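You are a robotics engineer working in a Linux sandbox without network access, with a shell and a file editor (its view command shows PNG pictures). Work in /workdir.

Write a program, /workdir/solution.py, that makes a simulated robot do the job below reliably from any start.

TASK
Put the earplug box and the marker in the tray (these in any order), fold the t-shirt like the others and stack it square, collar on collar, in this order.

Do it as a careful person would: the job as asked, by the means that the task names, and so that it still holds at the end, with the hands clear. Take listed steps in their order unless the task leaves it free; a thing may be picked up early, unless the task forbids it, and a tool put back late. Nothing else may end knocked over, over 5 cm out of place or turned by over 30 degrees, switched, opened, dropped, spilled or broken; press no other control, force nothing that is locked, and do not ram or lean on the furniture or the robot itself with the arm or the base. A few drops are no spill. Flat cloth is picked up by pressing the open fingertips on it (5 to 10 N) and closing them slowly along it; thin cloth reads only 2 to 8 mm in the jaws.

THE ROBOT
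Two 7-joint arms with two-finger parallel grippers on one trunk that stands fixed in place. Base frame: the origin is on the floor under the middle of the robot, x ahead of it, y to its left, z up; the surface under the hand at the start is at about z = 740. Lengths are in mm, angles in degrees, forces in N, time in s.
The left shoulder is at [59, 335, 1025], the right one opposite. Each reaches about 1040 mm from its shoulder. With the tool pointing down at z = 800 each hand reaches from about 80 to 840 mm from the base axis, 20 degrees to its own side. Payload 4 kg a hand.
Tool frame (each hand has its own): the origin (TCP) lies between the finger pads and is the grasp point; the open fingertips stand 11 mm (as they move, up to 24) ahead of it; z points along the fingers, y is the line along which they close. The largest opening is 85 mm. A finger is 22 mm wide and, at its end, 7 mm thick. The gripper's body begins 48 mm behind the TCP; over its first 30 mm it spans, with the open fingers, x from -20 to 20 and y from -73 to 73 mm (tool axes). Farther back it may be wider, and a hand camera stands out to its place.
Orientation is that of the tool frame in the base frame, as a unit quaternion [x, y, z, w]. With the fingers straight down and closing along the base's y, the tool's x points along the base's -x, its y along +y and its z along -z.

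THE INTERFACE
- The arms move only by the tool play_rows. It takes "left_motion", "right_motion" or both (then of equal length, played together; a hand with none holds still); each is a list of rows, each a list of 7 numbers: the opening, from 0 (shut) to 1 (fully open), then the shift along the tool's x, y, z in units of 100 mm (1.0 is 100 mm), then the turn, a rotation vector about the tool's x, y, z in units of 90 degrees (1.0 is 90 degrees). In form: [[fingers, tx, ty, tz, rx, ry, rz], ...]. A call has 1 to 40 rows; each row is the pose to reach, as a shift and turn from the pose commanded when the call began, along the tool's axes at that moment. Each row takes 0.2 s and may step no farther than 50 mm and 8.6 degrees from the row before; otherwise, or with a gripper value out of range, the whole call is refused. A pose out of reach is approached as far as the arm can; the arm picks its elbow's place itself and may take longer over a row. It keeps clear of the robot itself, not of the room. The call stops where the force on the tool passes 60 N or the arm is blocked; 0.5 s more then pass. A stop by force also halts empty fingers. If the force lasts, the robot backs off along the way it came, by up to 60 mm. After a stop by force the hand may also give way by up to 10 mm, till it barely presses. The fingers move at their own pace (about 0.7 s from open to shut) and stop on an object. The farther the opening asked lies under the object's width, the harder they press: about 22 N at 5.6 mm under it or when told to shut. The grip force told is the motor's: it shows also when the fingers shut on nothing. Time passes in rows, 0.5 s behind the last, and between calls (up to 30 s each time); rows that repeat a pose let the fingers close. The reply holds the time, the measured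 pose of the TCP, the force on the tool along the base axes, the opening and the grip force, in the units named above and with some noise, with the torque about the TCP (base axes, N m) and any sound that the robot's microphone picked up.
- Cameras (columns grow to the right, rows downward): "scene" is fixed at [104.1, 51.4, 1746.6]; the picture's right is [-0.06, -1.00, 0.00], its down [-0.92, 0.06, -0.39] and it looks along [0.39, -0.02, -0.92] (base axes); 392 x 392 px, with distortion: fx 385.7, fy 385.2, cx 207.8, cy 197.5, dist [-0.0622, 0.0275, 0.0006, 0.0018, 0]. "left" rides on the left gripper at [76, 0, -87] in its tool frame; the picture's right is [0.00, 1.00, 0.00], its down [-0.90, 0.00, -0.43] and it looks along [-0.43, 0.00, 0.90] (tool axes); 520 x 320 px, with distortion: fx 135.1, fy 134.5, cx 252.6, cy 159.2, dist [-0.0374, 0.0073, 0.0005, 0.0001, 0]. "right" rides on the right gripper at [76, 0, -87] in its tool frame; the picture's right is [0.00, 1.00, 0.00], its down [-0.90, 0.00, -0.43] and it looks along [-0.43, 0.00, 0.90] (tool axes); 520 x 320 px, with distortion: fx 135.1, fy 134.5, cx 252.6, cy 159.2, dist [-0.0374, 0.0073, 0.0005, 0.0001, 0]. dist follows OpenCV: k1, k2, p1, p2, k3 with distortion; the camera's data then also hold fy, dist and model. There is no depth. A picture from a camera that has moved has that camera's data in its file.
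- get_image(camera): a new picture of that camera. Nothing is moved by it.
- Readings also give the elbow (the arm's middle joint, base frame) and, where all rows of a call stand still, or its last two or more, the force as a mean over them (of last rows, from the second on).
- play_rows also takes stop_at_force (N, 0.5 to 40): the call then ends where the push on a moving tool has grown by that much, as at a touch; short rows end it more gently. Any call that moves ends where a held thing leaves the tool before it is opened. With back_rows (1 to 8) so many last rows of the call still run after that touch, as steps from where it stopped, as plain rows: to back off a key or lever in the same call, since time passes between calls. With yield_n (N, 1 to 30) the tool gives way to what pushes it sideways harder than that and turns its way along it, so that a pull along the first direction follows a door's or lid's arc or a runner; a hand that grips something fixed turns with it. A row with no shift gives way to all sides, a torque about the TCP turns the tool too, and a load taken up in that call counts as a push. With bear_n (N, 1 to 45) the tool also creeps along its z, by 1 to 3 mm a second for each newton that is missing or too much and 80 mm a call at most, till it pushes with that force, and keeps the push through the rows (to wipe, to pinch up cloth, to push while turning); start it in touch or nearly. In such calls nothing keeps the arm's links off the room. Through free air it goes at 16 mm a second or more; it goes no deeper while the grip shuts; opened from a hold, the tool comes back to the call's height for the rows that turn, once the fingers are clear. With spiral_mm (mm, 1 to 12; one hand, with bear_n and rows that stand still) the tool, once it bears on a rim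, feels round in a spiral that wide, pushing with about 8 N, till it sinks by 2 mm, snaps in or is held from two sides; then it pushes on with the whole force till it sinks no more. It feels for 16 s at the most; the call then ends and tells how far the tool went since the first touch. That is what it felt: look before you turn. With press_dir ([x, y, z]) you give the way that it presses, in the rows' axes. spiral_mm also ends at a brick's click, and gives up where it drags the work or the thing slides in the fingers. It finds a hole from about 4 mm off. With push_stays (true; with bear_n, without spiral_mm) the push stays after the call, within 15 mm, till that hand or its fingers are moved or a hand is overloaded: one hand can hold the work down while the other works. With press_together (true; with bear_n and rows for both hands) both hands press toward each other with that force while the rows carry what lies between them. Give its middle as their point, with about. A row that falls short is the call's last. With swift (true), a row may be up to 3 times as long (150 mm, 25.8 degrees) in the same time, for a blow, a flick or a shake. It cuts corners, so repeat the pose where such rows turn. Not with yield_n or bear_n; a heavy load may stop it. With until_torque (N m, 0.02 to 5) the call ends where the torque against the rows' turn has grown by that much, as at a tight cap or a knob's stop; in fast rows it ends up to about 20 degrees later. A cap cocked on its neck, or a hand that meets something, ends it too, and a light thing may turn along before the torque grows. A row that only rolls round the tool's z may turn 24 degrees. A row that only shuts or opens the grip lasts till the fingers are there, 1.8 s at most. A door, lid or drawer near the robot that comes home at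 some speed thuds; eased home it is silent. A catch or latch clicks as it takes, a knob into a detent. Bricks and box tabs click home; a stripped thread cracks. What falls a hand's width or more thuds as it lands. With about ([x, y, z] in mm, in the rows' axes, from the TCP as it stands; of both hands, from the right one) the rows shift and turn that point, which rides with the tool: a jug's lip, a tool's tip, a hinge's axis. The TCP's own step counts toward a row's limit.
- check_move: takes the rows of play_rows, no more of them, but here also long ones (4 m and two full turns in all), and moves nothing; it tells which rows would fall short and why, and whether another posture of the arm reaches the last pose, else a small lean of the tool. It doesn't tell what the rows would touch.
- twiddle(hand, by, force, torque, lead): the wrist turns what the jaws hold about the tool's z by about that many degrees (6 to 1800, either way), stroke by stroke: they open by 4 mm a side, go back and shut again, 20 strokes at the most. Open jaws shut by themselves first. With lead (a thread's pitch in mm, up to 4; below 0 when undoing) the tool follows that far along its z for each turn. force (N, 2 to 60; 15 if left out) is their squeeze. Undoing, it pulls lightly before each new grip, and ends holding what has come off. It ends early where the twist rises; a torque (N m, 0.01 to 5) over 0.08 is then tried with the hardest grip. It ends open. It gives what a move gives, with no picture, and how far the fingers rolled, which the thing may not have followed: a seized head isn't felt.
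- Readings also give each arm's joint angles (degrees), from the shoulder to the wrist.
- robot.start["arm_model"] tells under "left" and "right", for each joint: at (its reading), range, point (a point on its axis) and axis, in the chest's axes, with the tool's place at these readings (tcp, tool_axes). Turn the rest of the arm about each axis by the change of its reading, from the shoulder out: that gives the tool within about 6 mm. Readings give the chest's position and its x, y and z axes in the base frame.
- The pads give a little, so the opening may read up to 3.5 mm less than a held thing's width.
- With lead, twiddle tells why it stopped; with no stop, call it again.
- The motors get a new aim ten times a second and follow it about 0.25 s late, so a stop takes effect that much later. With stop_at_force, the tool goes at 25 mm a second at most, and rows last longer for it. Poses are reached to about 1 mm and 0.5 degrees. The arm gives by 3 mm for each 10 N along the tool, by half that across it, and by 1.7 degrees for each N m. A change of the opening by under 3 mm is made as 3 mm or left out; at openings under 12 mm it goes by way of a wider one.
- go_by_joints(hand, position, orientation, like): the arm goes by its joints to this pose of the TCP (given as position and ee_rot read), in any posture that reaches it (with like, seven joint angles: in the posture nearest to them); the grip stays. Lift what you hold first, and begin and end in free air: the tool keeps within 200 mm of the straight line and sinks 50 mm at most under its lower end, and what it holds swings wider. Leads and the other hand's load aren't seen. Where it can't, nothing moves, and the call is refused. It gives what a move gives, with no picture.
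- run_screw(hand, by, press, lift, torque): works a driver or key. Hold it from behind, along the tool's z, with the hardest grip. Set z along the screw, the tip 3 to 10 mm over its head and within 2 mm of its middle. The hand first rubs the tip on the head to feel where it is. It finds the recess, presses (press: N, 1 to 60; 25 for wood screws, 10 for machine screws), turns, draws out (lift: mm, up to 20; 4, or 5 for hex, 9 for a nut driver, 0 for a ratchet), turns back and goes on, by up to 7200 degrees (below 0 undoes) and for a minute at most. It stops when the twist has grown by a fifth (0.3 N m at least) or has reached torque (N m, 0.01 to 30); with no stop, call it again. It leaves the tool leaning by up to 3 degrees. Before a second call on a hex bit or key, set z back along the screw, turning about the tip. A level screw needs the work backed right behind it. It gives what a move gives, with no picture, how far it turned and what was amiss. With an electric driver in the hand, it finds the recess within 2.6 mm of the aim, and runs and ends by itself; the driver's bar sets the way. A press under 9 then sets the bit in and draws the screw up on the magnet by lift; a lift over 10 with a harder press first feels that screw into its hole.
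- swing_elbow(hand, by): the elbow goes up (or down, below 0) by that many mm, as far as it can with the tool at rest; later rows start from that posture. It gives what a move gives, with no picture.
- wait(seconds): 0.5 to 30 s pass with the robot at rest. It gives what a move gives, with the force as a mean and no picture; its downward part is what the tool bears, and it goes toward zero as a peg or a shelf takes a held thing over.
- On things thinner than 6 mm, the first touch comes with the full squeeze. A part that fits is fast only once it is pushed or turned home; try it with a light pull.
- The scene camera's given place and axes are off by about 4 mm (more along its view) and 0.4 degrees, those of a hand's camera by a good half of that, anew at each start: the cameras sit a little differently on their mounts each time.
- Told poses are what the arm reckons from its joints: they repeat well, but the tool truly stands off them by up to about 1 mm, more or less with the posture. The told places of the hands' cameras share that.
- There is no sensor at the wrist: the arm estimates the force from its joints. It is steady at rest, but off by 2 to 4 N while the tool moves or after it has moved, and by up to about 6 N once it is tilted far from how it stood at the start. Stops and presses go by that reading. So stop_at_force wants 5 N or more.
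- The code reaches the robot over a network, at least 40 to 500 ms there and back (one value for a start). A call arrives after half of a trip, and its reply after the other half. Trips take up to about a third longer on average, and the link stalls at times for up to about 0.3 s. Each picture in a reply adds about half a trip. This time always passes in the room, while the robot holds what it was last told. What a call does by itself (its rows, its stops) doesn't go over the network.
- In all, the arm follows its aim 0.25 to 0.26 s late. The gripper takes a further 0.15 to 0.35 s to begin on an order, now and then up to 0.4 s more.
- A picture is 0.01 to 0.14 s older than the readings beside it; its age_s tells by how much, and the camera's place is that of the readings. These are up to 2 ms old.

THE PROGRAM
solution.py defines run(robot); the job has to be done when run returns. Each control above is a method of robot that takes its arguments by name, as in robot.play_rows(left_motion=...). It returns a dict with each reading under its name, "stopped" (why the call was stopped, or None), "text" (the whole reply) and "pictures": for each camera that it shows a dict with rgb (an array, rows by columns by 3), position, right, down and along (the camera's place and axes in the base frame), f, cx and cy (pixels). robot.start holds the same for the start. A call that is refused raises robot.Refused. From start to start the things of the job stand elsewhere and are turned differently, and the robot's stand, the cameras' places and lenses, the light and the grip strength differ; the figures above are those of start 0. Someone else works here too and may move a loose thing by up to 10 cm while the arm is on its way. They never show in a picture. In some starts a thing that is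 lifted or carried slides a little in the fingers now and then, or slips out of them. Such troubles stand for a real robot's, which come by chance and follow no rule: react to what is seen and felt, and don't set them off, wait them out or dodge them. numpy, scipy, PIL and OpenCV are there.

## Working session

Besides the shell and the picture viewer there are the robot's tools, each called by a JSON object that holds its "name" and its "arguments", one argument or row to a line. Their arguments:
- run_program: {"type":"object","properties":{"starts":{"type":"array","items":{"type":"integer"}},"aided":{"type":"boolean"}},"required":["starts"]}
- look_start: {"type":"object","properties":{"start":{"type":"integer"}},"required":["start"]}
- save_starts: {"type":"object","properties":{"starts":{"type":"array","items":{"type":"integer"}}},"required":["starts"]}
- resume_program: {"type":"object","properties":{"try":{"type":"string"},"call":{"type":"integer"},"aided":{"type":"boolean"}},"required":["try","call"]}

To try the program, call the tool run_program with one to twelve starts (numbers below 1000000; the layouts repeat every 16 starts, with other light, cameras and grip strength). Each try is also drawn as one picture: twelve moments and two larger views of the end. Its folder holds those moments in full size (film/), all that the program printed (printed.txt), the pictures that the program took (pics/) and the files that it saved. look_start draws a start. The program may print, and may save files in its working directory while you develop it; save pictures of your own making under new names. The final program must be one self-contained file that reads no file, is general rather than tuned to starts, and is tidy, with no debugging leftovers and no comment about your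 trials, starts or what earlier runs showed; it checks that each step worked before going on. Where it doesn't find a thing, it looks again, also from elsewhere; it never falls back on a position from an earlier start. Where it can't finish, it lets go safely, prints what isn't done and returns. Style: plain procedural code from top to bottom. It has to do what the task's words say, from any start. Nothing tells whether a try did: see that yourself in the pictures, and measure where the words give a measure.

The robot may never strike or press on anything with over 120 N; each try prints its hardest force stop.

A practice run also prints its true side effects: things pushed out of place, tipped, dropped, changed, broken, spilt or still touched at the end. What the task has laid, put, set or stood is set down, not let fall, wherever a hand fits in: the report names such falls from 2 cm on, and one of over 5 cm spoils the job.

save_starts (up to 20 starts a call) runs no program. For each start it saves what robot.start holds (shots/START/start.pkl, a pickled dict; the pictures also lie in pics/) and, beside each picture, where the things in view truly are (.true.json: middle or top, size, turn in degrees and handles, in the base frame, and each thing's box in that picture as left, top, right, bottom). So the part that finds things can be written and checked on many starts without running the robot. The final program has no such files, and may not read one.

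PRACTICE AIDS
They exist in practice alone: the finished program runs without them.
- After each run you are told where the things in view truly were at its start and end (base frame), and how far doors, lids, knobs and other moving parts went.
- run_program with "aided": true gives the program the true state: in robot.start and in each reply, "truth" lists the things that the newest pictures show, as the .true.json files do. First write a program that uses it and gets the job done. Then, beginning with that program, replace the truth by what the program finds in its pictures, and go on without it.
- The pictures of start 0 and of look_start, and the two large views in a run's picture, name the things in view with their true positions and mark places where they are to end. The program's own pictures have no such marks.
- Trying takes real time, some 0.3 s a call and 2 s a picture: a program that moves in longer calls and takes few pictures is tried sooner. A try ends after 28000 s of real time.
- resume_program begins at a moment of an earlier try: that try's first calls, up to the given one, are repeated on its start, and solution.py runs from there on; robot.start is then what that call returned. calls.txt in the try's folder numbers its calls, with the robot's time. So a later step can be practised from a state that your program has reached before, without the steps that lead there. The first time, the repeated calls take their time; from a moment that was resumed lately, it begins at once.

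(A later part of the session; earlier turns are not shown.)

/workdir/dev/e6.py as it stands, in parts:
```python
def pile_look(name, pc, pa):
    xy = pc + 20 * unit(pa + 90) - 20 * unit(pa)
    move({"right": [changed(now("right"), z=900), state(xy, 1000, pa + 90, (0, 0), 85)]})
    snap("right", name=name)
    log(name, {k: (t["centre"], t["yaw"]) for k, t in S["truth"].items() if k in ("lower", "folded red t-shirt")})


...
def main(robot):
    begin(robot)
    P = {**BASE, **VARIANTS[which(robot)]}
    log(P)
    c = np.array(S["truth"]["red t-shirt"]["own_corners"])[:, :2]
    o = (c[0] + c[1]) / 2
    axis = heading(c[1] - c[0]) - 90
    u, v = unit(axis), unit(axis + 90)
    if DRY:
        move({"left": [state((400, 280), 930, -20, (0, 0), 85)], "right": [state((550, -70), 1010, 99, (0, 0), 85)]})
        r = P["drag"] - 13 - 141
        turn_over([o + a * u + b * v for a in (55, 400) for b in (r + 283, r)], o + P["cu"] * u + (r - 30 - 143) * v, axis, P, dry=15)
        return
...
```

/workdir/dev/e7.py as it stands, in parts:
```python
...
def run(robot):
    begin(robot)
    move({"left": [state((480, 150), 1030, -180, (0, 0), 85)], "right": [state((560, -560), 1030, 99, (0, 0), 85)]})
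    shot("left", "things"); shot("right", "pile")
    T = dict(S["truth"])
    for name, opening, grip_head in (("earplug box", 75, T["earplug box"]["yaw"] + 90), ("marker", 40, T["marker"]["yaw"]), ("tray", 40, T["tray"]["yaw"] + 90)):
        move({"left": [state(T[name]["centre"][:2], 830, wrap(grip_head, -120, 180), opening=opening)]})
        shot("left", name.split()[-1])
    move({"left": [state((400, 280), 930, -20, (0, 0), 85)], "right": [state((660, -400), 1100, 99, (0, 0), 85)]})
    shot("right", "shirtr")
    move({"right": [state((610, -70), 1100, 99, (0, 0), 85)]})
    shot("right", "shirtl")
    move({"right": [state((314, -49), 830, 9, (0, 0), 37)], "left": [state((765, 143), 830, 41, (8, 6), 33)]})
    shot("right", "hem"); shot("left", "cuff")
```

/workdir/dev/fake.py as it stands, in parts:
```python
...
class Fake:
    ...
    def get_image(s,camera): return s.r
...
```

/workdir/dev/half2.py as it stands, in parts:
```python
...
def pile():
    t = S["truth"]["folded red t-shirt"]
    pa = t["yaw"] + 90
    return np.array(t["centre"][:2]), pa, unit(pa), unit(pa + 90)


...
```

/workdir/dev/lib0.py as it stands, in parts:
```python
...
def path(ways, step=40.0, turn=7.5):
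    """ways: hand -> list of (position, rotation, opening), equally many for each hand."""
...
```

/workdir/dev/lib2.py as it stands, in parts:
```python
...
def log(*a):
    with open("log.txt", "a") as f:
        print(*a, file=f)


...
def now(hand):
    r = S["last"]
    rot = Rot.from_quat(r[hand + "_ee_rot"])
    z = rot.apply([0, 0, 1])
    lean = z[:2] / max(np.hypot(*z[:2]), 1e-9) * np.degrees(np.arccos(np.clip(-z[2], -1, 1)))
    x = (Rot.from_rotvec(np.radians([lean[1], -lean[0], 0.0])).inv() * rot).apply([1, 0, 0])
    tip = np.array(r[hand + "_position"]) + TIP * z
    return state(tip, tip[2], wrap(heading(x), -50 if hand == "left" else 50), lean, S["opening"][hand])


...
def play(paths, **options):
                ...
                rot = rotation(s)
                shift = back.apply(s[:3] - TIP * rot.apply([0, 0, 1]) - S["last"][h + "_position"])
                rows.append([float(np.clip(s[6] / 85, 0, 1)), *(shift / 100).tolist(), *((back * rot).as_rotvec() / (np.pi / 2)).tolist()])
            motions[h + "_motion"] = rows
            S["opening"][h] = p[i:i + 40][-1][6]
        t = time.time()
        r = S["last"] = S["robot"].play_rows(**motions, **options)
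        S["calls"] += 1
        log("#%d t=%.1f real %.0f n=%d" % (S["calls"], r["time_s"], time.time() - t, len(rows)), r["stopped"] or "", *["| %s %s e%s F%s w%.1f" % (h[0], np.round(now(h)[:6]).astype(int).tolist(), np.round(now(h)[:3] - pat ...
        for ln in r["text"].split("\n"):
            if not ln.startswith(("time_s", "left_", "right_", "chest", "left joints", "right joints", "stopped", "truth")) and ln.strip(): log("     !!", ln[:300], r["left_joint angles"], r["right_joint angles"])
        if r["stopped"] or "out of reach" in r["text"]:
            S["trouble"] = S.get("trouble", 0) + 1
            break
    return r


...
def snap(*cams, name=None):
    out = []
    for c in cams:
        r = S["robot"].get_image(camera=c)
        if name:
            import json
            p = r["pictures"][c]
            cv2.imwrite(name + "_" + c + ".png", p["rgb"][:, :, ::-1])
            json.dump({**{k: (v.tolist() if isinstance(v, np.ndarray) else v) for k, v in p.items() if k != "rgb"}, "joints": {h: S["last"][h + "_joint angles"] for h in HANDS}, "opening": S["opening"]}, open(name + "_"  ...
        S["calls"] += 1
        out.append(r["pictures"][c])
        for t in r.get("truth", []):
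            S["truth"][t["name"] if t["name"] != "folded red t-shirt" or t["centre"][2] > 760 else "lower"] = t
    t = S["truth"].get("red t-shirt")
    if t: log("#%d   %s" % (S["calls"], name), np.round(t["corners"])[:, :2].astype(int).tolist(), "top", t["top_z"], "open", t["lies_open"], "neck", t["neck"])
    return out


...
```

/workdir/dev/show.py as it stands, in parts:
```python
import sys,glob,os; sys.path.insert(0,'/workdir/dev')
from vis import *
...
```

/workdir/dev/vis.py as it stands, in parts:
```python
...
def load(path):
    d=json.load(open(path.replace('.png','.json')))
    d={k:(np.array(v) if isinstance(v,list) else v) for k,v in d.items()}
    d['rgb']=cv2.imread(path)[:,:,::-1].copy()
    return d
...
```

View /tmp/s.png

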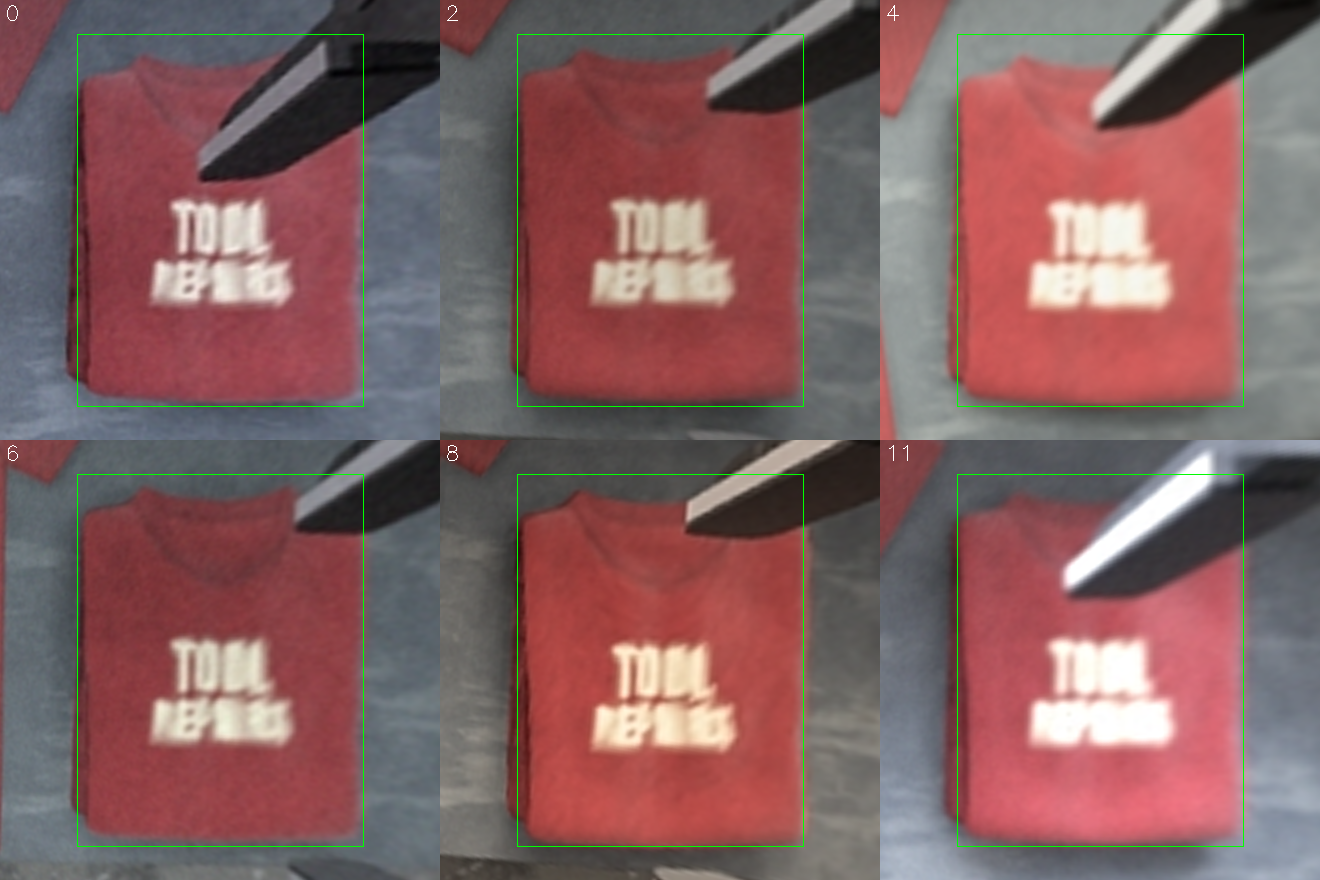

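```bash
cd /workdir; cat > dev/p_head.py <<'E'
"""Puts the earplug box and the marker in the tray, then folds the t-shirt and stacks it on the pile.

Lengths are in mm and angles in degrees, in the base frame. A pose is (x, y, heading). In a garment's
own frame, u runs from the hem toward the collar and v to the left.
"""
import cv2
import numpy as np
from scipy.optimize import minimize
from scipy.spatial.transform import Rotation as Rot

HANDS = ("left", "right")
SHOULDER = {"left": np.array([59.0, 335.0, 1025.0]), "right": np.array([59.0, -335.0, 1025.0])}
UPPER_ARM, FOREARM = 420.8, 314.4
TIP = 23.0  # the shut fingertips stand this far ahead of the TCP
WRIST = 309.5 + TIP  # and this far ahead of the wrist's centre
TABLE = 740.0
PILE_TOP = TABLE + 39

HEM, NECK, HALF = 249.0, 680.0, 141.0  # half the hem, hem to neck, half a folded shirt's width
CUFF_LOW, CUFF_TOP, SHOULDER_TIP = np.array([(397.0, 298.0), (535.0, 385.0), (648.0, 212.0)])
OPEN_SIDE = [(0, HEM), (420, HEM), CUFF_LOW, CUFF_TOP, SHOULDER_TIP, (700, 75), (NECK, 30)]
FOLDED_SIDE = [(0, HALF), (673, HALF), (700, 75), (NECK, 30)]
PACKET_SIDE = [(-180, HALF), (153, HALF), (180, 75), (160, 30)]
PILE_SIDE = [(-179, 138), (146, 138), (168, 78), (152, 35)]


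def rectangle(length, width):
    return np.array([(-1, -1), (1, -1), (1, 1), (-1, 1)]) * (length / 2, width / 2)


def garment(left, right):
    return np.array([(u, -v) for u, v in right] + [(u, v) for u, v in left[::-1]], float)


# name: colour, outline, lowest and highest z of that outline
MODELS = {
    "earplug box": ("pink", rectangle(55, 40), TABLE, TABLE + 22),
    "marker": ("bright", rectangle(120, 15), TABLE + 7, TABLE + 11),
    "tray": ("blue", rectangle(160, 110), TABLE + 26, TABLE + 30),
    "flat shirt": ("red", garment(OPEN_SIDE, OPEN_SIDE), TABLE + 2, TABLE + 2),
    "shirt with one side folded": ("red", garment(FOLDED_SIDE, OPEN_SIDE), TABLE + 3, TABLE + 3),
    "shirt with both sides folded": ("red", garment(FOLDED_SIDE, FOLDED_SIDE), TABLE + 6, TABLE + 6),
    "folded shirt": ("red", garment(PACKET_SIDE, PACKET_SIDE), TABLE + 12, TABLE + 12),
    "pile": ("red", garment(PILE_SIDE, PILE_SIDE), TABLE + 30, TABLE + 30),
    "pile with the shirt": ("red", garment(PACKET_SIDE, PACKET_SIDE), TABLE + 45, TABLE + 45),
}
S = {}  # the robot, its last reply and the openings last asked for


class Trouble(Exception):
    """A step did not work out."""


def unit(angle):
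    return np.array([np.cos(np.radians(angle)), np.sin(np.radians(angle))])


def heading(vector):
    return float(np.degrees(np.arctan2(vector[1], vector[0])))


def wrap(angle, centre=0.0, period=360.0):
    return (angle - centre + period / 2) % period - period / 2 + centre


def place(pose, points):
    """Points given as (u, v) in the frame of the pose, in the base frame."""
    return np.asarray(pose[:2]) + np.asarray(points) @ np.array([unit(pose[2]), unit(pose[2] + 90)])


def local(pose, points):
    return (np.asarray(points) - pose[:2]) @ np.array([unit(pose[2]), unit(pose[2] + 90)]).T


E
cat > dev/p_see.py <<'E'
# ---------------------------------------------------------------- seeing

def look(hand):
    picture = S["robot"].get_image(camera=hand)["pictures"][hand]
    return dict(picture, opening=S["last"][hand + "_gripper_width"])


def colours_at(picture, points, z):
    """The picture's colours at a grid of (x, y) points of height z, and which of these points it shows."""
    rays = np.dstack([points, np.full(points.shape[:2], z)]) - picture["position"]
    depth = rays @ picture["along"]
    x, y = rays @ picture["right"] / np.maximum(depth, 1), rays @ picture["down"] / np.maximum(depth, 1)
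    k1, k2, p1, p2, k3 = picture["dist"]
    r2 = x * x + y * y
    gain = 1 + r2 * (k1 + r2 * (k2 + r2 * k3))
    column = picture["cx"] + picture["f"] * (x * gain + 2 * p1 * x * y + p2 * (r2 + 2 * x * x))
    row = picture["cy"] + picture["fy"] * (y * gain + p1 * (r2 + 2 * y * y) + 2 * p2 * x * y)
    rows, columns = picture["rgb"].shape[:2]
    shown = (depth > 1) & (r2 < 6) & (column > 0) & (column < columns - 1) & (row > 0) & (row < rows - 1)
    aside, below = abs(column - picture["cx"]) - 0.56 * picture["opening"], row - picture["cy"]
    shown &= (below < 9 + 0.65 * np.maximum(aside - 24, 0)) | ((aside < -9) & (below < 75))  # not the hand's own fingers
    image = cv2.GaussianBlur(picture["rgb"].astype(np.float32), (0, 0), 0.6)
    column, row = (np.where(shown, a, 0).astype(np.float32) for a in (column, row))
    return cv2.remap(image, column, row, cv2.INTER_LINEAR), shown


def likeness(pictures, colour, points, z):
    """How like the colour the grid's points look, from -1 to 1, and 0 where no picture shows them."""
    total = np.zeros(points.shape[:2], np.float32)
    for picture in pictures:
        rgb, shown = colours_at(picture, points, z)
        r, g, b = cv2.split(rgb)
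        if colour == "red":
            margin = np.minimum(0.72 * r - g, 1.22 * g + 6 - b) / (0.1 * r + 3)
        elif colour == "pink":
            margin = np.minimum(0.84 * r - g, b - 1.19 * g) / (0.06 * r + 3)
        elif colour == "blue":
            margin = np.minimum(0.66 * b - r, 0.88 * b - g) / (0.1 * b + 3)
        else:
            around = cv2.medianBlur(g.astype(np.uint8), 41).astype(np.float32)
            margin = np.minimum(g - np.minimum(1.35 * around + 8, 225), np.minimum(g - 0.76 * r, 1.25 * r - b)) / 15
        total += np.clip(margin, -1, 1) * shown
    return np.clip(total, -1, 1)


def filled(shape, polygon, grow=0):
    mask = cv2.fillPoly(np.zeros(shape, np.uint8), [np.round(polygon).astype(np.int32)], 1)
    return cv2.dilate(mask, cv2.getStructuringElement(cv2.MORPH_ELLIPSE, (2 * grow + 1, 2 * grow + 1))) > 0


def locate(pictures, name, near, within):
    """The pose of the named thing, if the pictures show it within that distance of near; else None."""
    colour, outline, low, high = MODELS[name]
    size = np.linalg.norm(outline, axis=1).max()
    step, coarse, turns = (3.0, 4, range(-60, 61, 5)) if colour == "red" else (1.5, 2, range(-90, 90, 10))
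    z, eye = (low + high) / 2, pictures[0]["position"]
    offsets = np.arange(-within - size - 60, within + size + 60, step)
    origin = np.asarray(near) + offsets[0]
    view = likeness(pictures, colour, np.dstack(np.meshgrid(offsets, offsets)) + near, z)
    blobs = cv2.findContours((view > 0).astype(np.uint8), cv2.RETR_EXTERNAL, cv2.CHAIN_APPROX_NONE)[0]
    solid = cv2.erode(cv2.drawContours(np.zeros(view.shape, np.uint8), blobs, -1, 1, -1), np.ones((3, 3)))
    view = np.where(solid > 0, abs(np.sign(view)), view)
    sums = np.cumsum(view, axis=1) - view / 2

    def silhouette(pose):
        points = place(pose, outline)
        if high > low:
            points = np.vstack([eye[:2] + (points - eye[:2]) * (eye[2] - z) / (eye[2] - level) for level in (low, high)])
            points = cv2.convexHull(points.astype(np.float32), clockwise=False)[:, 0]
        return (points - origin) / step

    def misfit(pose):
        corners = silhouette(pose)
        sides = np.roll(corners, -1, axis=0) - corners
        samples = (corners[:, None] + sides[:, None] * np.linspace(0.01, 0.99, 50)[:, None]).astype(np.float32)
        return -cv2.remap(sums, samples, None, cv2.INTER_LINEAR, borderMode=cv2.BORDER_REPLICATE).mean(axis=1) @ sides[:, 1]

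    small, guesses = cv2.blur(view, (coarse, coarse))[::coarse, ::coarse], []
    allowed = np.hypot(*np.meshgrid(offsets[::coarse], offsets[::coarse])) <= within
    radius = int(size / step / coarse) + 5
    for turn in turns:
        inside, wider = (filled((2 * radius + 1,) * 2, place((0, 0, turn), outline) / step / coarse + radius, grow) for grow in (0, 4))
        rim = wider & ~inside
        score = np.where(allowed, cv2.filter2D(small, -1, inside / inside.sum() - 0.5 * rim / rim.sum(), borderType=cv2.BORDER_CONSTANT), -9)
        row, column = np.unravel_index(score.argmax(), score.shape)
        guesses.append((score[row, column], *(origin + step * coarse * np.array([column, row])), turn))
    best, best_match = None, 0.8 if colour == "red" else 0.55
    for guess in np.array(sorted(guesses)[-3:])[:, 1:]:
        simplex = guess + np.vstack([np.zeros(3), np.diag([step * coarse, step * coarse, 4])])
        pose = minimize(misfit, guess, method="Nelder-Mead", options=dict(initial_simplex=simplex, xatol=0.1, fatol=0.1)).x
        inside, wider = (filled(view.shape, silhouette(pose), grow) for grow in (0, 10))
        match = (inside & (view > 0)).sum() / max((inside & (view != 0) | wider & (view > 0)).sum(), 0.6 * inside.sum(), 1)
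        if match > best_match:
            best, best_match = pose, match
    S["match"] = best_match
    return best


def edge(pictures, pose, a, b, z=TABLE + 3, reach=30):
    """The cloth's edge near the line from a to b (in the pose's frame, cloth on its left), as its two ends in that frame."""
    a, b = np.array([a, b], float)
    out = unit(heading(b - a) - 90)
    along, across = np.linspace(0, 1, 21), np.arange(-reach - 5.0, reach + 6.0)
    red = likeness(pictures, "red", place(pose, a + along[:, None, None] * (b - a) + across[:, None] * out), z)
    found = []
    for part, profile in zip(along, red):
        steps = [i for i in range(5, len(across) - 6) if (profile[i - 4:i + 1] > 0).all() and (profile[i + 1:i + 6] < 0).all()]
        if steps:
            i = min(steps, key=lambda i: abs(across[i]))
            found.append((part, across[i] + profile[i] / (profile[i] - profile[i + 1])))
    if len(found) < 7:
        raise Trouble("an edge of the cloth is not where it should be")
    part, offset = np.array(found).T
    i, j = np.triu_indices(len(part), 3)
    slope = np.median((offset[j] - offset[i]) / (part[j] - part[i]))
    start = np.median(offset - slope * part)
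    return np.array([a + start * out, b + (start + slope) * out])


E
cat > dev/t1.py <<'E'
import sys,glob,json,time,re,numpy as np
sys.path.insert(0,'/workdir/dev'); from vis import load
exec(open('/workdir/dev/p_head.py').read()+open('/workdir/dev/p_see.py').read())
def ld(r,n):
    p=load(f'{r}/{n}.png'); p['opening']=p['opening'][n.split('_')[-1]] if 'opening' in p else 85; return p
def rep(k,v):
    bad=sum(x is None for x in v); v=np.array([x for x in v if x is not None]); print(k,'miss',bad,*(('mean',v.mean(0).round(1),'min',v.min(0).round(2),'max',v.max(0).round(2)) if len(v) else ()))
R={}
t0=time.time()
for r in sorted(glob.glob('/workdir/runs/011_*')):
    T=json.load(open(r+'/cuff_truth.json'))
    for pic,name,off in (('things_left','earplug box',0),('things_left','marker',0),('things_left','tray',90),('box_left','earplug box',0),('marker_left','marker',0),('tray_left','tray',90),('pile_right','pile',90),('shirtl_right','flat shirt',0),('shirtr_right','flat shirt',0),('shirtl_right+shirtr_right','flat shirt',0)):
        if name=='flat shirt':
            c=np.array(T['red t-shirt']['own_corners'])[:,:2]; true=np.r_[(c[0]+c[1])/2,heading(c[1]-c[0])-90]
        else:
            t=T[name if name!='pile' else 'folded red t-shirt']; true=np.r_[t['centre'][:2],t['yaw']+off]
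        near,within=((480,100),400) if pic.startswith('things') else ((350,-250),300) if name=='flat shirt' else ((650,-700),250) if name=='pile' else (true[:2]+20,120)
        p=locate([ld(r,q) for q in pic.split('+')],name,np.array(near,float),within)
        R.setdefault(pic+' '+name,[]).append(None if p is None else np.r_[p[:2]-true[:2],wrap(p[2]-true[2],0,180),S['match']])
for r in sorted(glob.glob('/workdir/runs/009_*')):
    for pic,name,near in (('f1_right','shirt with one side folded',(300,-80)),('f2_right','shirt with both sides folded',(300,-80)),('f3_right','folded shirt',(570,-50)),('near_right','pile',(580,-360)),('end_right','pile with the shirt',(650,-720))):
        p=locate([ld(r,pic)],name,np.array(near,float),150)
        R.setdefault(pic+' '+name,[]).append(None if p is None else np.r_[p,S['match']])
    m=re.search(r"near \{'folded red t-shirt': \(\[([-\d.]+), ([-\d.]+), [\d.]+\], ([-\d.]+)",open(r+'/log.txt').read())
    if R['near_right pile'][-1] is not None: R['near_right pile'][-1][:3]-=np.array(m.groups(),float)+[0,0,90]
for k,v in R.items(): rep(k,v)
print(time.time()-t0)
E
python3 dev/t1.py
```

```text
things_left earplug box miss 0 mean [-2.6 -1.2 -0.3  0.9] min [-5.76 -4.41 -2.77  0.88] max [2.77 3.42 1.46 0.95]
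things_left marker miss 0 mean [-0.  -1.8  0.4  0.9] min [-2.52 -3.78 -0.15  0.81] max [4.24 3.23 0.94 0.92]
things_left tray miss 0 mean [-2.8 -2.2 -0.2  1. ] min [-5.11 -5.33 -0.77  0.93] max [2.16 0.52 0.56 0.97]
box_left earplug box miss 0 mean [-0.7 -0.2 -0.4  0.9] min [-2.9  -3.37 -1.11  0.73] max [3.57 2.4  0.64 0.96]
marker_left marker miss 0 mean [ 1.1 -0.7  0.2  0.9] min [-0.97 -2.75 -0.64  0.88] max [4.61 3.39 0.99 0.93]
tray_left tray miss 0 mean [-1.7 -0.2  0.2  1. ] min [-3.53 -3.31 -0.47  0.95] max [2.46 2.59 0.7  0.99]
pile_right pile miss 1 mean [-1.9  3.2  0.2  0.9] min [-5.69  0.79 -0.44  0.8 ] max [1.47 7.42 1.14 0.96]
shirtl_right flat shirt miss 0 mean [-4.1  0.8 -0.1  1. ] min [-8.85 -2.81 -0.44  0.97] max [-0.92  3.38  0.15  0.99]
shirtr_right flat shirt miss 0 mean [-4.3  1.5  0.   1. ] min [-8.99 -4.21 -0.34  0.97] max [0.38 3.86 0.17 0.99]
shirtl_right+shirtr_right flat shirt miss 0 mean [-4.3  1.2 -0.1  1. ] min [-8.73 -2.15 -0.35  0.97] max [-0.65  3.85  0.11  0.99]
f1_right shirt with one side folded miss 0 mean [290.  -59.1   7.9   1. ] min [270.75 -83.85   7.2    0.95] max [299.97 -26.01   8.83   0.98]
f2_right shirt with both sides folded miss 0 mean [287.7 -58.9   7.4   1. ] min [271.51 -82.88   5.9    0.92] max [296.03 -28.15   8.67   0.98]
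f3_right folded shirt miss 0 mean [572.5 -28.6   7.    0.9] min [ 5.5447e+02 -6.0510e+01 -1.6000e-01  9.1000e-01] max [608.04  10.79   8.74   0.97]
near_right pile miss 0 mean [-0.5  2.   1.7  0.9] min [-4.51 -1.3  -0.    0.83] max [ 3.13 14.3   5.77  0.96]
end_right pile with the shirt miss 1 mean [ 624.5 -718.8    7.5    0.9] min [ 593.32 -731.72    2.43    0.9 ] max [ 689.71 -686.18   15.06    0.96]
34.27325749397278
```

```bash
cd /workdir; sed -i 's/best, best_match = None, 0.8 if colour == "red" else 0.55/best, best_match = None, 0.72 if colour == "red" else 0.55/' dev/p_see.py
cat > dev/p_move.py <<'E'
# ---------------------------------------------------------------- moving

def state(xy, z, head, lean=(0.0, 0.0), opening=0.0):
    """A hand's state: where its shut fingertips are, the heading of its camera's side, its lean and its opening."""
    return np.array([xy[0], xy[1], z, head, lean[0], lean[1], opening], float)


def changed(s, shift=(0.0, 0.0), rise=0.0, z=None, lean=None, opening=None):
    return state(s[:2] + shift, s[2] + rise if z is None else z, s[3], s[4:6] if lean is None else lean,
                 s[6] if opening is None else opening)


def rotation(s):
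    swing = Rot.from_rotvec(np.radians([s[5], -s[4], 0.0]))
    return swing * Rot.from_euler("z", s[3], degrees=True) * Rot.from_quat([1, 0, 0, 0])


def pointing(s):
    return rotation(s).apply([0, 0, 1])


def now(hand):
    turn = Rot.from_quat(S["last"][hand + "_ee_rot"])
    z = turn.apply([0, 0, 1])
    lean = np.degrees(np.arccos(np.clip(-z[2], -1, 1))) * unit(heading(z))
    x = (Rot.from_rotvec(np.radians([lean[1], -lean[0], 0.0])).inv() * turn).apply([1, 0, 0])
    tip = S["last"][hand + "_position"] + TIP * z
    return state(tip, tip[2], wrap(heading(x), -50 if hand == "left" else 50), lean, S["opening"][hand])


def width(hand):
    return S["last"][hand + "_gripper_width"]


def in_reach(hand, s, toward=None, span=724.0):
    """The state, leaned just enough (away from the shoulder, or toward a heading) for the arm to reach it."""
    s = np.array(s, float)
    way = unit(heading(s[:2] - SHOULDER[hand][:2]) if toward is None else toward)
    while np.linalg.norm(s[4:6]) < 80:
        arm = s[:3] - WRIST * pointing(s) - SHOULDER[hand]
        length = np.linalg.norm(arm)
        if length <= span:
            arm /= length
            down = arm[2] * arm - [0, 0, 1]
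            cosine = min(1.0, (FOREARM ** 2 + length ** 2 - UPPER_ARM ** 2) / (2 * FOREARM * length))
            forearm = cosine * arm + np.sqrt(1 - cosine ** 2) * down / np.linalg.norm(down)
            if forearm @ pointing(s) > np.cos(np.radians(102)):
                break
        s[4:6] += 0.5 * way
    return s


def in_steps(ways, step):
    """The hands' lists of states, filled in so that the hands pass them together and no step is too long."""
    last, rows = {hand: now(hand) for hand in ways}, {hand: [] for hand in ways}
    for k in range(max(len(way) for way in ways.values())):
        goal = {hand: way[min(k, len(way) - 1)] for hand, way in ways.items()}
        count = 1
        for hand in ways:
            change = goal[hand] - last[hand]
            roll, swing = abs(change[3]), np.linalg.norm(change[4:6])
            turn = np.hypot(roll, swing) + 0.3 * min(roll, swing)
            count = max(count, int(np.ceil(np.linalg.norm(change[:3]) / step)), int(np.ceil(turn / 8.2)))
        for hand in ways:
            rows[hand] += list(np.linspace(last[hand], goal[hand], count + 1)[1:])
        last = goal
    return rows


def move(ways, step=45.0, **options):
    """Takes each hand through its list of states. True if they got there, False after a touch that was asked for."""
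    rows = in_steps({hand: [in_reach(hand, s) for s in way] for hand, way in in_steps(ways, step).items()}, 46.0)
    for first in range(0, max(len(way) for way in rows.values()), 40):
        parts, motions = {hand: way[first:first + 40] for hand, way in rows.items()}, {}
        for hand, part in parts.items():
            back = Rot.from_quat(S["last"][hand + "_ee_rot"]).inv()
            motions[hand + "_motion"] = [
                [float(np.clip(s[6] / 85, 0, 1)),
                 *(back.apply(s[:3] - TIP * pointing(s) - S["last"][hand + "_position"]) / 100).tolist(),
                 *((back * rotation(s)).as_rotvec() / (np.pi / 2)).tolist()] for s in part]
        try:
            S["last"] = S["robot"].play_rows(**motions, **options)
        except S["robot"].Refused as refusal:
            raise Trouble(f"a move was refused ({refusal})")
        S["opening"].update({hand: part[-1][6] for hand, part in parts.items()})
        if S["last"]["stopped"] and "stop_at_force" in options:
            return False
        if S["last"]["stopped"] or any(np.linalg.norm(now(hand)[:3] - part[-1][:3]) > 20 for hand, part in parts.items()):
            raise Trouble(f"a move ended early ({S['last']['stopped'] or 'out of reach'})")
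    return True


def travel(goals, height=880.0):
    """Takes the hands to their states by way of a safe height."""
    ways = {}
    for hand, goal in goals.items():
        here = now(hand)
        ways[hand] = [changed(here, z=max(here[2], height)), changed(goal, z=max(goal[2], height)), goal]
    move(ways)


def let_go():
    """Sets down what the hands hold, opens them and lifts them clear."""
    holding = [hand for hand in HANDS if S["opening"][hand] < width(hand) - 1]
    if holding:
        move({hand: [changed(now(hand), z=min(now(hand)[2], PILE_TOP + 40))] for hand in holding}, step=25)
        move({hand: [changed(now(hand), z=TABLE + 6)] for hand in holding}, stop_at_force=8)
        move({hand: [changed(now(hand), opening=min(85, width(hand) + 22))] for hand in holding})
    move({hand: [changed(now(hand), z=max(now(hand)[2], 900))] for hand in HANDS}, step=30)


E
cat > dev/p_things.py <<'E'
# ---------------------------------------------------------------- the earplug box and the marker

# name: head against the thing's heading, width there, opening before the grip, fingertips' z, place across the tray
THINGS = {"earplug box": (90, 55, 75, TABLE + 3, 25), "marker": (0, 18, 35, TABLE + 4, -23)}
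LEFT_VIEWS = [(480, 150), (600, 200), (430, -30), (400, 330), (650, -50)]
CARRY = 43.0


def find_things():
    """The poses of the tray and of the things, looking from one place after another till all are seen."""
    poses = dict.fromkeys(["tray", *THINGS])
    for xy in LEFT_VIEWS:
        travel({"left": state(xy, 1030, -180, opening=85)})
        pictures = [look("left")]
        poses = {name: locate(pictures, name, xy, 400) if pose is None else pose for name, pose in poses.items()}
        if all(pose is not None for pose in poses.values()):
            break
    if poses["tray"] is None:
        raise Trouble("the tray was not found")
    return poses


def in_tray(name, poses):
    if poses[name] is None:
        return False
    corners = local(poses["tray"], place(poses[name], MODELS[name][1]))
    return bool((abs(corners) < (86, 61)).all())


def hover(name, pose, aim, height):
    """Brings the left hand to aim(pose) at that height, till the thing is seen to stay there. Returns the aim."""
    for _ in range(5):
        move({"left": [changed(aim(pose), z=height)]}, step=35)
        before, pose = pose, locate([look("left")], name, pose[:2], 150)
        if pose is None:
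            break
        pose[2] = wrap(pose[2], before[2], 180)
        if np.linalg.norm(pose[:2] - before[:2]) < 9 and abs(pose[2] - before[2]) < 7:
            return aim(pose)
    raise Trouble(f"the {name} was lost from sight")


def put_in_tray(name, poses):
    turn, size, opening, z, across = THINGS[name]
    for other in THINGS:
        if other != name and in_tray(other, poses):
            across = -np.sign(local(poses["tray"], poses[other][:2])[1]) * abs(across)
    thing, tray = poses[name].copy(), poses["tray"].copy()
    thing[2], tray_head = wrap(thing[2] + turn, -110, 180) - turn, wrap(tray[2] + turn, -110, 180) - tray[2]
    inside = np.all(abs(local(tray, thing[:2])) < (80, 55))

    def over_thing(pose):
        return state(pose[:2], z + 4 * inside, pose[2] + turn, opening=opening)

    def over_tray(pose):
        return state(place(pose, (0, across)), z + 5, pose[2] + tray_head)

    travel({"left": changed(over_thing(thing), z=880)})
    grip = hover(name, thing, over_thing, 815)
    move({"left": [changed(grip, z=785)]})
    if not move({"left": [grip]}, stop_at_force=8) and now("left")[2] > grip[2] + 4:
        raise Trouble(f"the fingers came down on something beside the {name}")
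    seen = locate([look("left")], name, grip[:2], 150)
    if seen is not None and np.linalg.norm(seen[:2] - grip[:2]) > 15:
        raise Trouble(f"the {name} has moved")
    move({"left": [changed(grip, opening=0)]})
    move({"left": [changed(grip, rise=CARRY, opening=0)]}, step=20)
    if width("left") < 0.6 * size:
        raise Trouble(f"the {name} is not in the hand")
    spot = hover("tray", tray, over_tray, z + CARRY)
    move({"left": [changed(spot, rise=CARRY - 5)]})
    if width("left") < 0.6 * size:
        raise Trouble(f"the {name} slipped out of the hand")
    move({"left": [spot]}, stop_at_force=7)
    move({"left": [changed(now("left"), opening=width("left") + 11)]})
    move({"left": [changed(now("left"), z=850)]}, step=30)


def fill_tray():
    """Returns the tray's pose and the names of the things that are not in it."""
    for attempt in range(9):
        poses = find_things()
        missing = [name for name in THINGS if not in_tray(name, poses)]
        seen = [name for name in missing if poses[name] is not None]
        if not seen or attempt == 8:
            return poses["tray"], missing
        name = seen[attempt // 2 % len(seen)]
        try:
            put_in_tray(name, poses)
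        except Trouble as trouble:
            print(f"Trying again: {trouble}.")
            let_go()


E
cat > dev/p_cloth.py <<'E'
# ---------------------------------------------------------------- the t-shirt

LEFT_PARKED = state((400, 280), 930, -20, opening=85)


def survey(name, near, within, views):
    """The pose of a garment and the pictures of it, taken with the right hand from above the given points."""
    for extra in ((0, 0), (-40, 70), (60, -70)):
        pictures = []
        for xy in views:
            travel({"right": state(np.add(xy, extra), 1040, 99, opening=85)})
            pictures.append(look("right"))
        pose = locate(pictures, name, near, within)
        if pose is not None:
            return pose, pictures
        within += 100
    raise Trouble(f"the {name} was not found")


def pinch_rows(hand, point, inward, head, kind):
    """States that shut the fingers on the cloth's edge at point: the inner finger stays on the cloth, while the
    outer one sweeps over the table toward it, the hand leaning more as they near each other."""
    bite, outside, thick, steepest = (P[kind][k] for k in ("bite", "out", "thick", "most"))
    openings = np.r_[1, 1, np.linspace(1, 0, 8)[1:], 0, 0] * (bite + outside)
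    spot, along = point + bite * unit(inward), wrap(inward + 90, heading(point - SHOULDER[hand][:2]), 180)
    extra = in_reach(hand, state(spot, TABLE + thick, head, steepest * unit(inward)), along, 712)[4:6] - steepest * unit(inward)
    rows = []
    for opening, ordered in zip(openings, np.r_[openings[0], openings[2:], 0]):
        tilt = min(steepest, np.degrees(np.arcsin(min(1, P[kind].get("lift", thick) / (opening + 7)))))
        s = state(spot, TABLE + thick + 11 * np.sin(np.radians(np.linalg.norm(extra))), head, tilt * unit(inward) + extra, ordered)
        outward = rotation(s).apply([0, 1, 0])
        outward *= -np.sign(outward[:2] @ unit(inward))
        s[:3] += opening / 2 * outward + max(0, opening - 13) ** 2 / 410 * pointing(s)
        s[2] += max(0, opening * abs(outward[2]) + 7 * np.sin(np.radians(tilt)) - thick)
        rows.append(s)
    return rows


def take(pose, grips):
    """Pinches up the cloth. grips gives for each hand, in the pose's frame: the kind of pinch, the point on the
    edge, the heading into the cloth, the head, and the edges that fix the point. Returns the hands' states."""
    held = {}

    def plan(hand, shift=(0, 0)):
        kind, point, inward, head, _ = grips[hand]
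        return pinch_rows(hand, place(pose, np.add(point, shift)), pose[2] + inward, pose[2] + head, kind)

    for attempt in range(3):
        rows = {hand: plan(hand) for hand in grips if hand not in held}
        move({hand: [changed(r[0], -90 * pointing(r[0])[:2], -90 * pointing(r[0])[2])] for hand, r in rows.items()})
        for hand in rows:
            kind, point, _, _, sides = grips[hand]
            pictures = [look(hand)]
            lines = [edge(pictures, pose, a, b, TABLE + P[kind]["thick"]) for a, b in sides]
            normals = np.array([unit(heading(b - a) - 90) for a, b in lines])
            rows[hand] = plan(hand, np.linalg.lstsq(normals, [n @ (a - point) for n, (a, _) in zip(normals, lines)], rcond=None)[0])
        move({hand: [changed(r[0], rise=28), changed(r[0], rise=12), changed(r[0], rise=2)] for hand, r in rows.items()})
        move(rows, bear_n=max(P[grips[hand][0]]["force"] for hand in rows))
        note("pinch", {hand: (grips[hand][0], width(hand)) for hand in rows}, *rows)
        for hand, r in rows.items():
            if width(hand) >= (P[grips[hand][0]]["least"] if attempt < P["tries"] - 1 else 1.2):
                held[hand] = r[-1]
        if len(held) == len(grips):
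            return held
        move({hand: [changed(s, rise=1) for s in r[-3:0:-2]] + [changed(r[0], rise=30, opening=r[0][6] + 6)] for hand, r in rows.items() if hand not in held})
    raise Trouble("the fingers did not catch the cloth")


def carry(ways, step=35.0):
    move(ways, step)
    if any(width(hand) < 0.8 for hand in ways):
        raise Trouble("the cloth slipped out of the fingers")


def release(ends, ways, opening=24.0, stroke=40.0):
    """Opens the fingers and brushes the pinched edge out flat with them as they leave."""
    ends = {hand: changed(s, opening=opening) for hand, s in ends.items()}
    move({hand: [s] for hand, s in ends.items()})
    move({hand: [changed(s, ways[hand] * stroke), changed(s, ways[hand] * (stroke + 10), 40), changed(s, ways[hand] * (stroke + 10), 100)]
          for hand, s in ends.items()}, step=25)


def arc(start, end, height, count=18):
    states = []
    for angle in np.linspace(0, np.pi, count + 1)[1:]:
        radius = (abs(np.cos(angle)) ** 1.5 + np.sin(angle) ** 1.5) ** (-1 / 1.5)
        states.append(changed(start + (end - start) * (1 - radius * np.cos(angle)) / 2, rise=height * radius * np.sin(angle)))
    return states


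def side_grips(side):
    """The grips at the sleeve's outer corner and at the side of the hem, for the left (1) or right (-1) side."""
    def mirrored(*points):
        return (np.array(points) * (1, side))[::side]

    cuff, top = CUFF_LOW - CUFF_TOP, SHOULDER_TIP - CUFF_TOP
    sleeve = ("sleeve", CUFF_TOP * (1, side), -side * P["corner"], side * (90 - P["corner"]),
              [mirrored(CUFF_TOP + 0.5 * top, CUFF_TOP + 0.05 * top), mirrored(CUFF_TOP + 0.04 * cuff, CUFF_TOP + 0.5 * cuff)])
    if P["at_cuff"]:
        sleeve = ("sleeve", (CUFF_TOP + P["at_cuff"] * cuff / 163) * (1, side), -side * 57.8, side * 32.2, [mirrored(CUFF_TOP + 0.04 * cuff, CUFF_TOP + 0.5 * cuff)])
    return sleeve, ("side", np.array([20, side * HEM]), -side * 90, 0, [mirrored((90, HEM), (8, HEM))])


def fold_left_side(pose, tray):
    """Folds the left side in, and first draws the shirt by these grips to where both hands reach it well."""
    u, v = unit(pose[2]), unit(pose[2] + 90)
    wanted = local(pose, P["middle"])[1] + 17
    drag = max(min(wanted, local(pose, place(tray, MODELS["tray"][1]))[:, 1].min() - HEM + 25), wanted - 45, 20)
    sleeve, hem = side_grips(1)
    travel({"left": state(place(pose, (380, 400)), 900, 10, opening=40), "right": state(place(pose, (80, 120)), 900, 9, opening=40)})
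    ways = {}
    for hand, s in take(pose, {"left": sleeve, "right": hem}).items():
        along, across = local(pose, s[:2])
        reach = across - HALF
        landing = place(pose, (along + 8, HALF - reach + drag + (P["cuff_in"] if hand == "left" else P["hem_in"])))
        end = in_reach(hand, state(landing, TABLE + 20, pose[2] - 20), span=705) if hand == "left" else state(landing, TABLE + 12, pose[2])
        far = changed(s, (drag - 15) * v + 8 * u, z=TABLE + 55, lean=0.6 * s[4:6])
        drawn = [changed(s + (far - s) * f, z=s[2] + (far[2] - s[2]) * min(1, 2.5 * f)) for f in np.linspace(0.1, 1, 10)]
        over = arc(changed(far, 15 * v, z=s[2]), end, P["arc"] * reach if hand == "left" else 0.8 * reach)
        ways[hand] = drawn + [changed(p, z=max(p[2], far[2])) for p in over[2:9]] + over[9:]
    carry(ways, 45)
    release({hand: way[-1] for hand, way in ways.items()}, {"left": -v, "right": -v})
    travel({"left": LEFT_PARKED, "right": changed(now("right"), z=900)})
    return place(pose, (0, drag - 17))


def fold_right_side(pose, pictures):
    v = unit(pose[2] + 90)
    left_edge = edge(pictures, pose, (640, HALF), (30, HALF), TABLE + 8, 40)
    note("left edge", left_edge.round())
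    sleeve, hem = side_grips(-1)
    travel({"right": state((620, -620), 920, -20, (15, -10), 40), "left": state(place(pose, (90, 0)), 900, 0, opening=40)})
    starts = take(pose, {"left": hem})
    starts["left"] = changed(starts["left"], 4 * v, z=TABLE + 20, lean=-30 * v)
    carry({"left": [changed(now("left"), z=TABLE + 16), starts["left"]]})
    move({"right": [state(place(pose, sleeve[1]), 900, pose[2], opening=40)]})
    starts.update(take(pose, {"right": sleeve}))
    ways = {}
    for hand, s in starts.items():
        along, across = local(pose, s[:2])
        fold = np.clip(np.interp(along, left_edge[::-1, 0], left_edge[::-1, 1]) - 2 * HALF, -HALF - 15, -HALF + 15)
        reach = fold - across + (4 if hand == "left" else 0)
        landing = place(pose, (along + P["fwd2"], fold + reach - (P["cuff_in"] if hand == "right" else P["hem_in"])))
        end = in_reach(hand, state(landing, TABLE + 22, pose[2] + 20), span=705) if hand == "right" else state(landing, TABLE + 16, pose[2], -30 * v)
        ways[hand] = arc(s, end, P["arc"] * reach if hand == "right" else 0.8 * reach)
    carry(ways, 45)
    release({"right": ways["right"][-1]}, {"right": v})
    move({"right": [state((640, -430), 950, 20, opening=85)]})
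    upright = changed(ways["left"][-1], z=TABLE + 12, lean=(0, 0))
    move({"left": [upright]})
    release({"left": upright}, {"left": v})
    travel({"left": LEFT_PARKED})


def between_sides(pictures, pose, low, high, z):
    """The pose moved onto the middle line between the cloth's two long edges, and their distances from it at low and high."""
    left, right = edge(pictures, pose, (high, HALF), (low, HALF), z, 40)[::-1], edge(pictures, pose, (low, -HALF), (high, -HALF), z, 40)
    a, b = (left + right) / 2
    turn = heading(b - a)
    return np.r_[place(pose, a - low * unit(turn)), pose[2] + turn], (left - right)[:, 1] / 2


def fold_in_half(pose, pictures):
    """Lifts the hem, draws the shirt nearer by it and lays it down just short of the neck."""
    pose, _ = between_sides(pictures, pose, 30, 640, TABLE + 8)
    u, v = unit(pose[2]), unit(pose[2] + 90)
    sides = {"left": edge(pictures, pose, (200, HALF), (10, HALF), TABLE + 8)[1, 1], "right": edge(pictures, pose, (10, -HALF), (200, -HALF), TABLE + 8)[0, 1]}
    note("strip", pose.round(1), sides, _)
    grips = {}
    for hand, across in sides.items():
        across -= np.sign(across) * P["side2"]
        grips[hand] = ("hem", np.array([0, across]), 0, -90, [((0, across + 18), (0, max(across - 50, sides["right"] + 4)))])
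    travel({hand: state(place(pose, grip[1] + (20, 0)), 880, pose[2] - 90, -np.sign(sides[hand]) * P["apart"] * v, 40) for hand, grip in grips.items()})
    starts = take(pose, grips)
    ways = {}
    for hand, s in starts.items():
        outward = np.sign(sides[hand]) * v
        s = starts[hand] = changed(s, P["spread"] * outward, lean=-P["apart"] * outward)
        ways[hand] = [changed(s, -20 * u, 60), changed(s, -60 * u, 200), changed(s, -100 * u, P["high"])]
    carry(ways)
    pictures = [look("right")]
    drawn = np.r_[place(pose, (51 - P["high"], 0)), pose[2]]
    neck = edge(pictures, drawn, (NECK + 3, -45), (NECK + 3, 45), TABLE + 3, 70)[:, 0].mean() - 3
    drawn, _ = between_sides(pictures, drawn, neck - 240, neck - 30, TABLE + 8)
    note("drawn", drawn.round(1), neck, _, "right")
    u, middle = unit(drawn[2]), (starts["left"][:2] + starts["right"][:2]) / 2
    for hand, s in starts.items():
        landing = place(drawn, (neck - P["short"] - P["hem"]["bite"], local(np.r_[middle, pose[2]], s[:2])[1]))
        end = state(landing, TABLE + P["z2"], drawn[2] - 90, s[4:6] / 2)
        ways[hand] = [changed(end, -back * u, z=TABLE + up) for back, up in P["lay2"]] + [end]
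    carry(ways)
    release({hand: way[-1] for hand, way in ways.items()}, dict.fromkeys(HANDS, u), stroke=P["stroke2"])
    travel({"left": LEFT_PARKED, "right": changed(now("right"), z=900)})
    return place(drawn, (neck - 160, 0))


def push_pile(pose, goal):
    """Slides the pile to the goal pose with the right hand's two open fingers against its side."""
    way = local(pose, goal[:2])
    side = -np.sign(way[1])
    off = np.clip(-HALF * way[0] / abs(way[1]), -50, 50)
    states = []
    for p in np.linspace(pose, goal, int(np.linalg.norm(way) / 15) + 2):
        s = state(place(p, (off, side * 150)), TABLE + 7, p[2] + side * 90, 20 * (side > 0) * unit(p[2] - 90), 85)
        tilt = 0
        for _ in range(3):
            tip = changed(s, (side * (11 / np.cos(tilt) - 7) - 35 * np.tan(tilt) * (side < 0)) * unit(p[2] + 90))
            tip = in_reach("right", tip, p[2] - 77, 712)
            tilt = np.radians(np.linalg.norm(tip[4:6]))
        uneven = 46 * abs(rotation(tip).apply([0, 1, 0])[2])
        states.append(changed(tip, z=TABLE + 5 + 11 * np.sin(tilt) - 12 * np.cos(tilt) + uneven))
    start = changed(states[0], side * (32 if side > 0 else 14) * unit(pose[2] + 90))
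    travel({"right": changed(start, z=PILE_TOP + 60)})
    move({"right": [changed(start, z=PILE_TOP + 20)]}, step=20)
    if not move({"right": [start]}, stop_at_force=10):
        move({"right": [changed(now("right"), z=880)]})
        return
    move({"right": states}, step=16)
    back = side * 25 * unit(goal[2] + 90)
    move({"right": [changed(states[-1], back), changed(states[-1], back, z=880)]})


def slide_pile(name, pose, goal):
    """Slides the pile, looking after each push, till it is near the goal. Returns its pose."""
    for _ in range(5):
        way = local(pose, goal[:2])
        if abs(way[1]) < 22:
            return pose
        aim = np.r_[place(pose, (0, 110)), pose[2]] if way[1] > 280 else goal
        push_pile(pose, aim)
        pose, _ = survey(name, aim[:2], 150, [aim[:2]])
        note("pushed", np.round(aim), np.round(pose))
    raise Trouble("the pile did not slide as it should")


def turn_onto_pile(packet, pictures, pile):
    """Lifts the folded shirt by its right edge and lays it on the pile the other side up."""
    packet, half = between_sides(pictures, packet, -160, 130, TABLE + 12)
    near = edge(pictures, packet, (-180, 120), (-180, -120), TABLE + 12, 40)[:, 0].mean()
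    far = edge(pictures, packet, (163, -45), (163, 45), TABLE + 3, 40)[:, 0].mean() + 17
    note("packet", packet.round(1), half, near, far)
    u, v, half, bite = unit(packet[2]), unit(packet[2] + 90), half.mean(), P["packet"]["bite"]
    spots = {"left": near + P["nu"], "right": far - P["fu"]}
    grips = {hand: ("packet", np.array([along, -half]), 90, 0, [((along - 20, -half), (along + (70 if hand == "left" else 40), -half))]) for hand, along in spots.items()}
    travel({"left": state(place(packet, (spots["left"], 0)), 850, packet[2], opening=50), "right": state(place(packet, (spots["right"], -half)), 880, packet[2], opening=50)})
    length, ways = 2 * half - bite, {}
    first, last = -138 - P["over"], half - bite + P["dv"]
    for hand, s in take(packet, grips).items():
        stretch = P["stretch"] * (1 if hand == "right" else -1)
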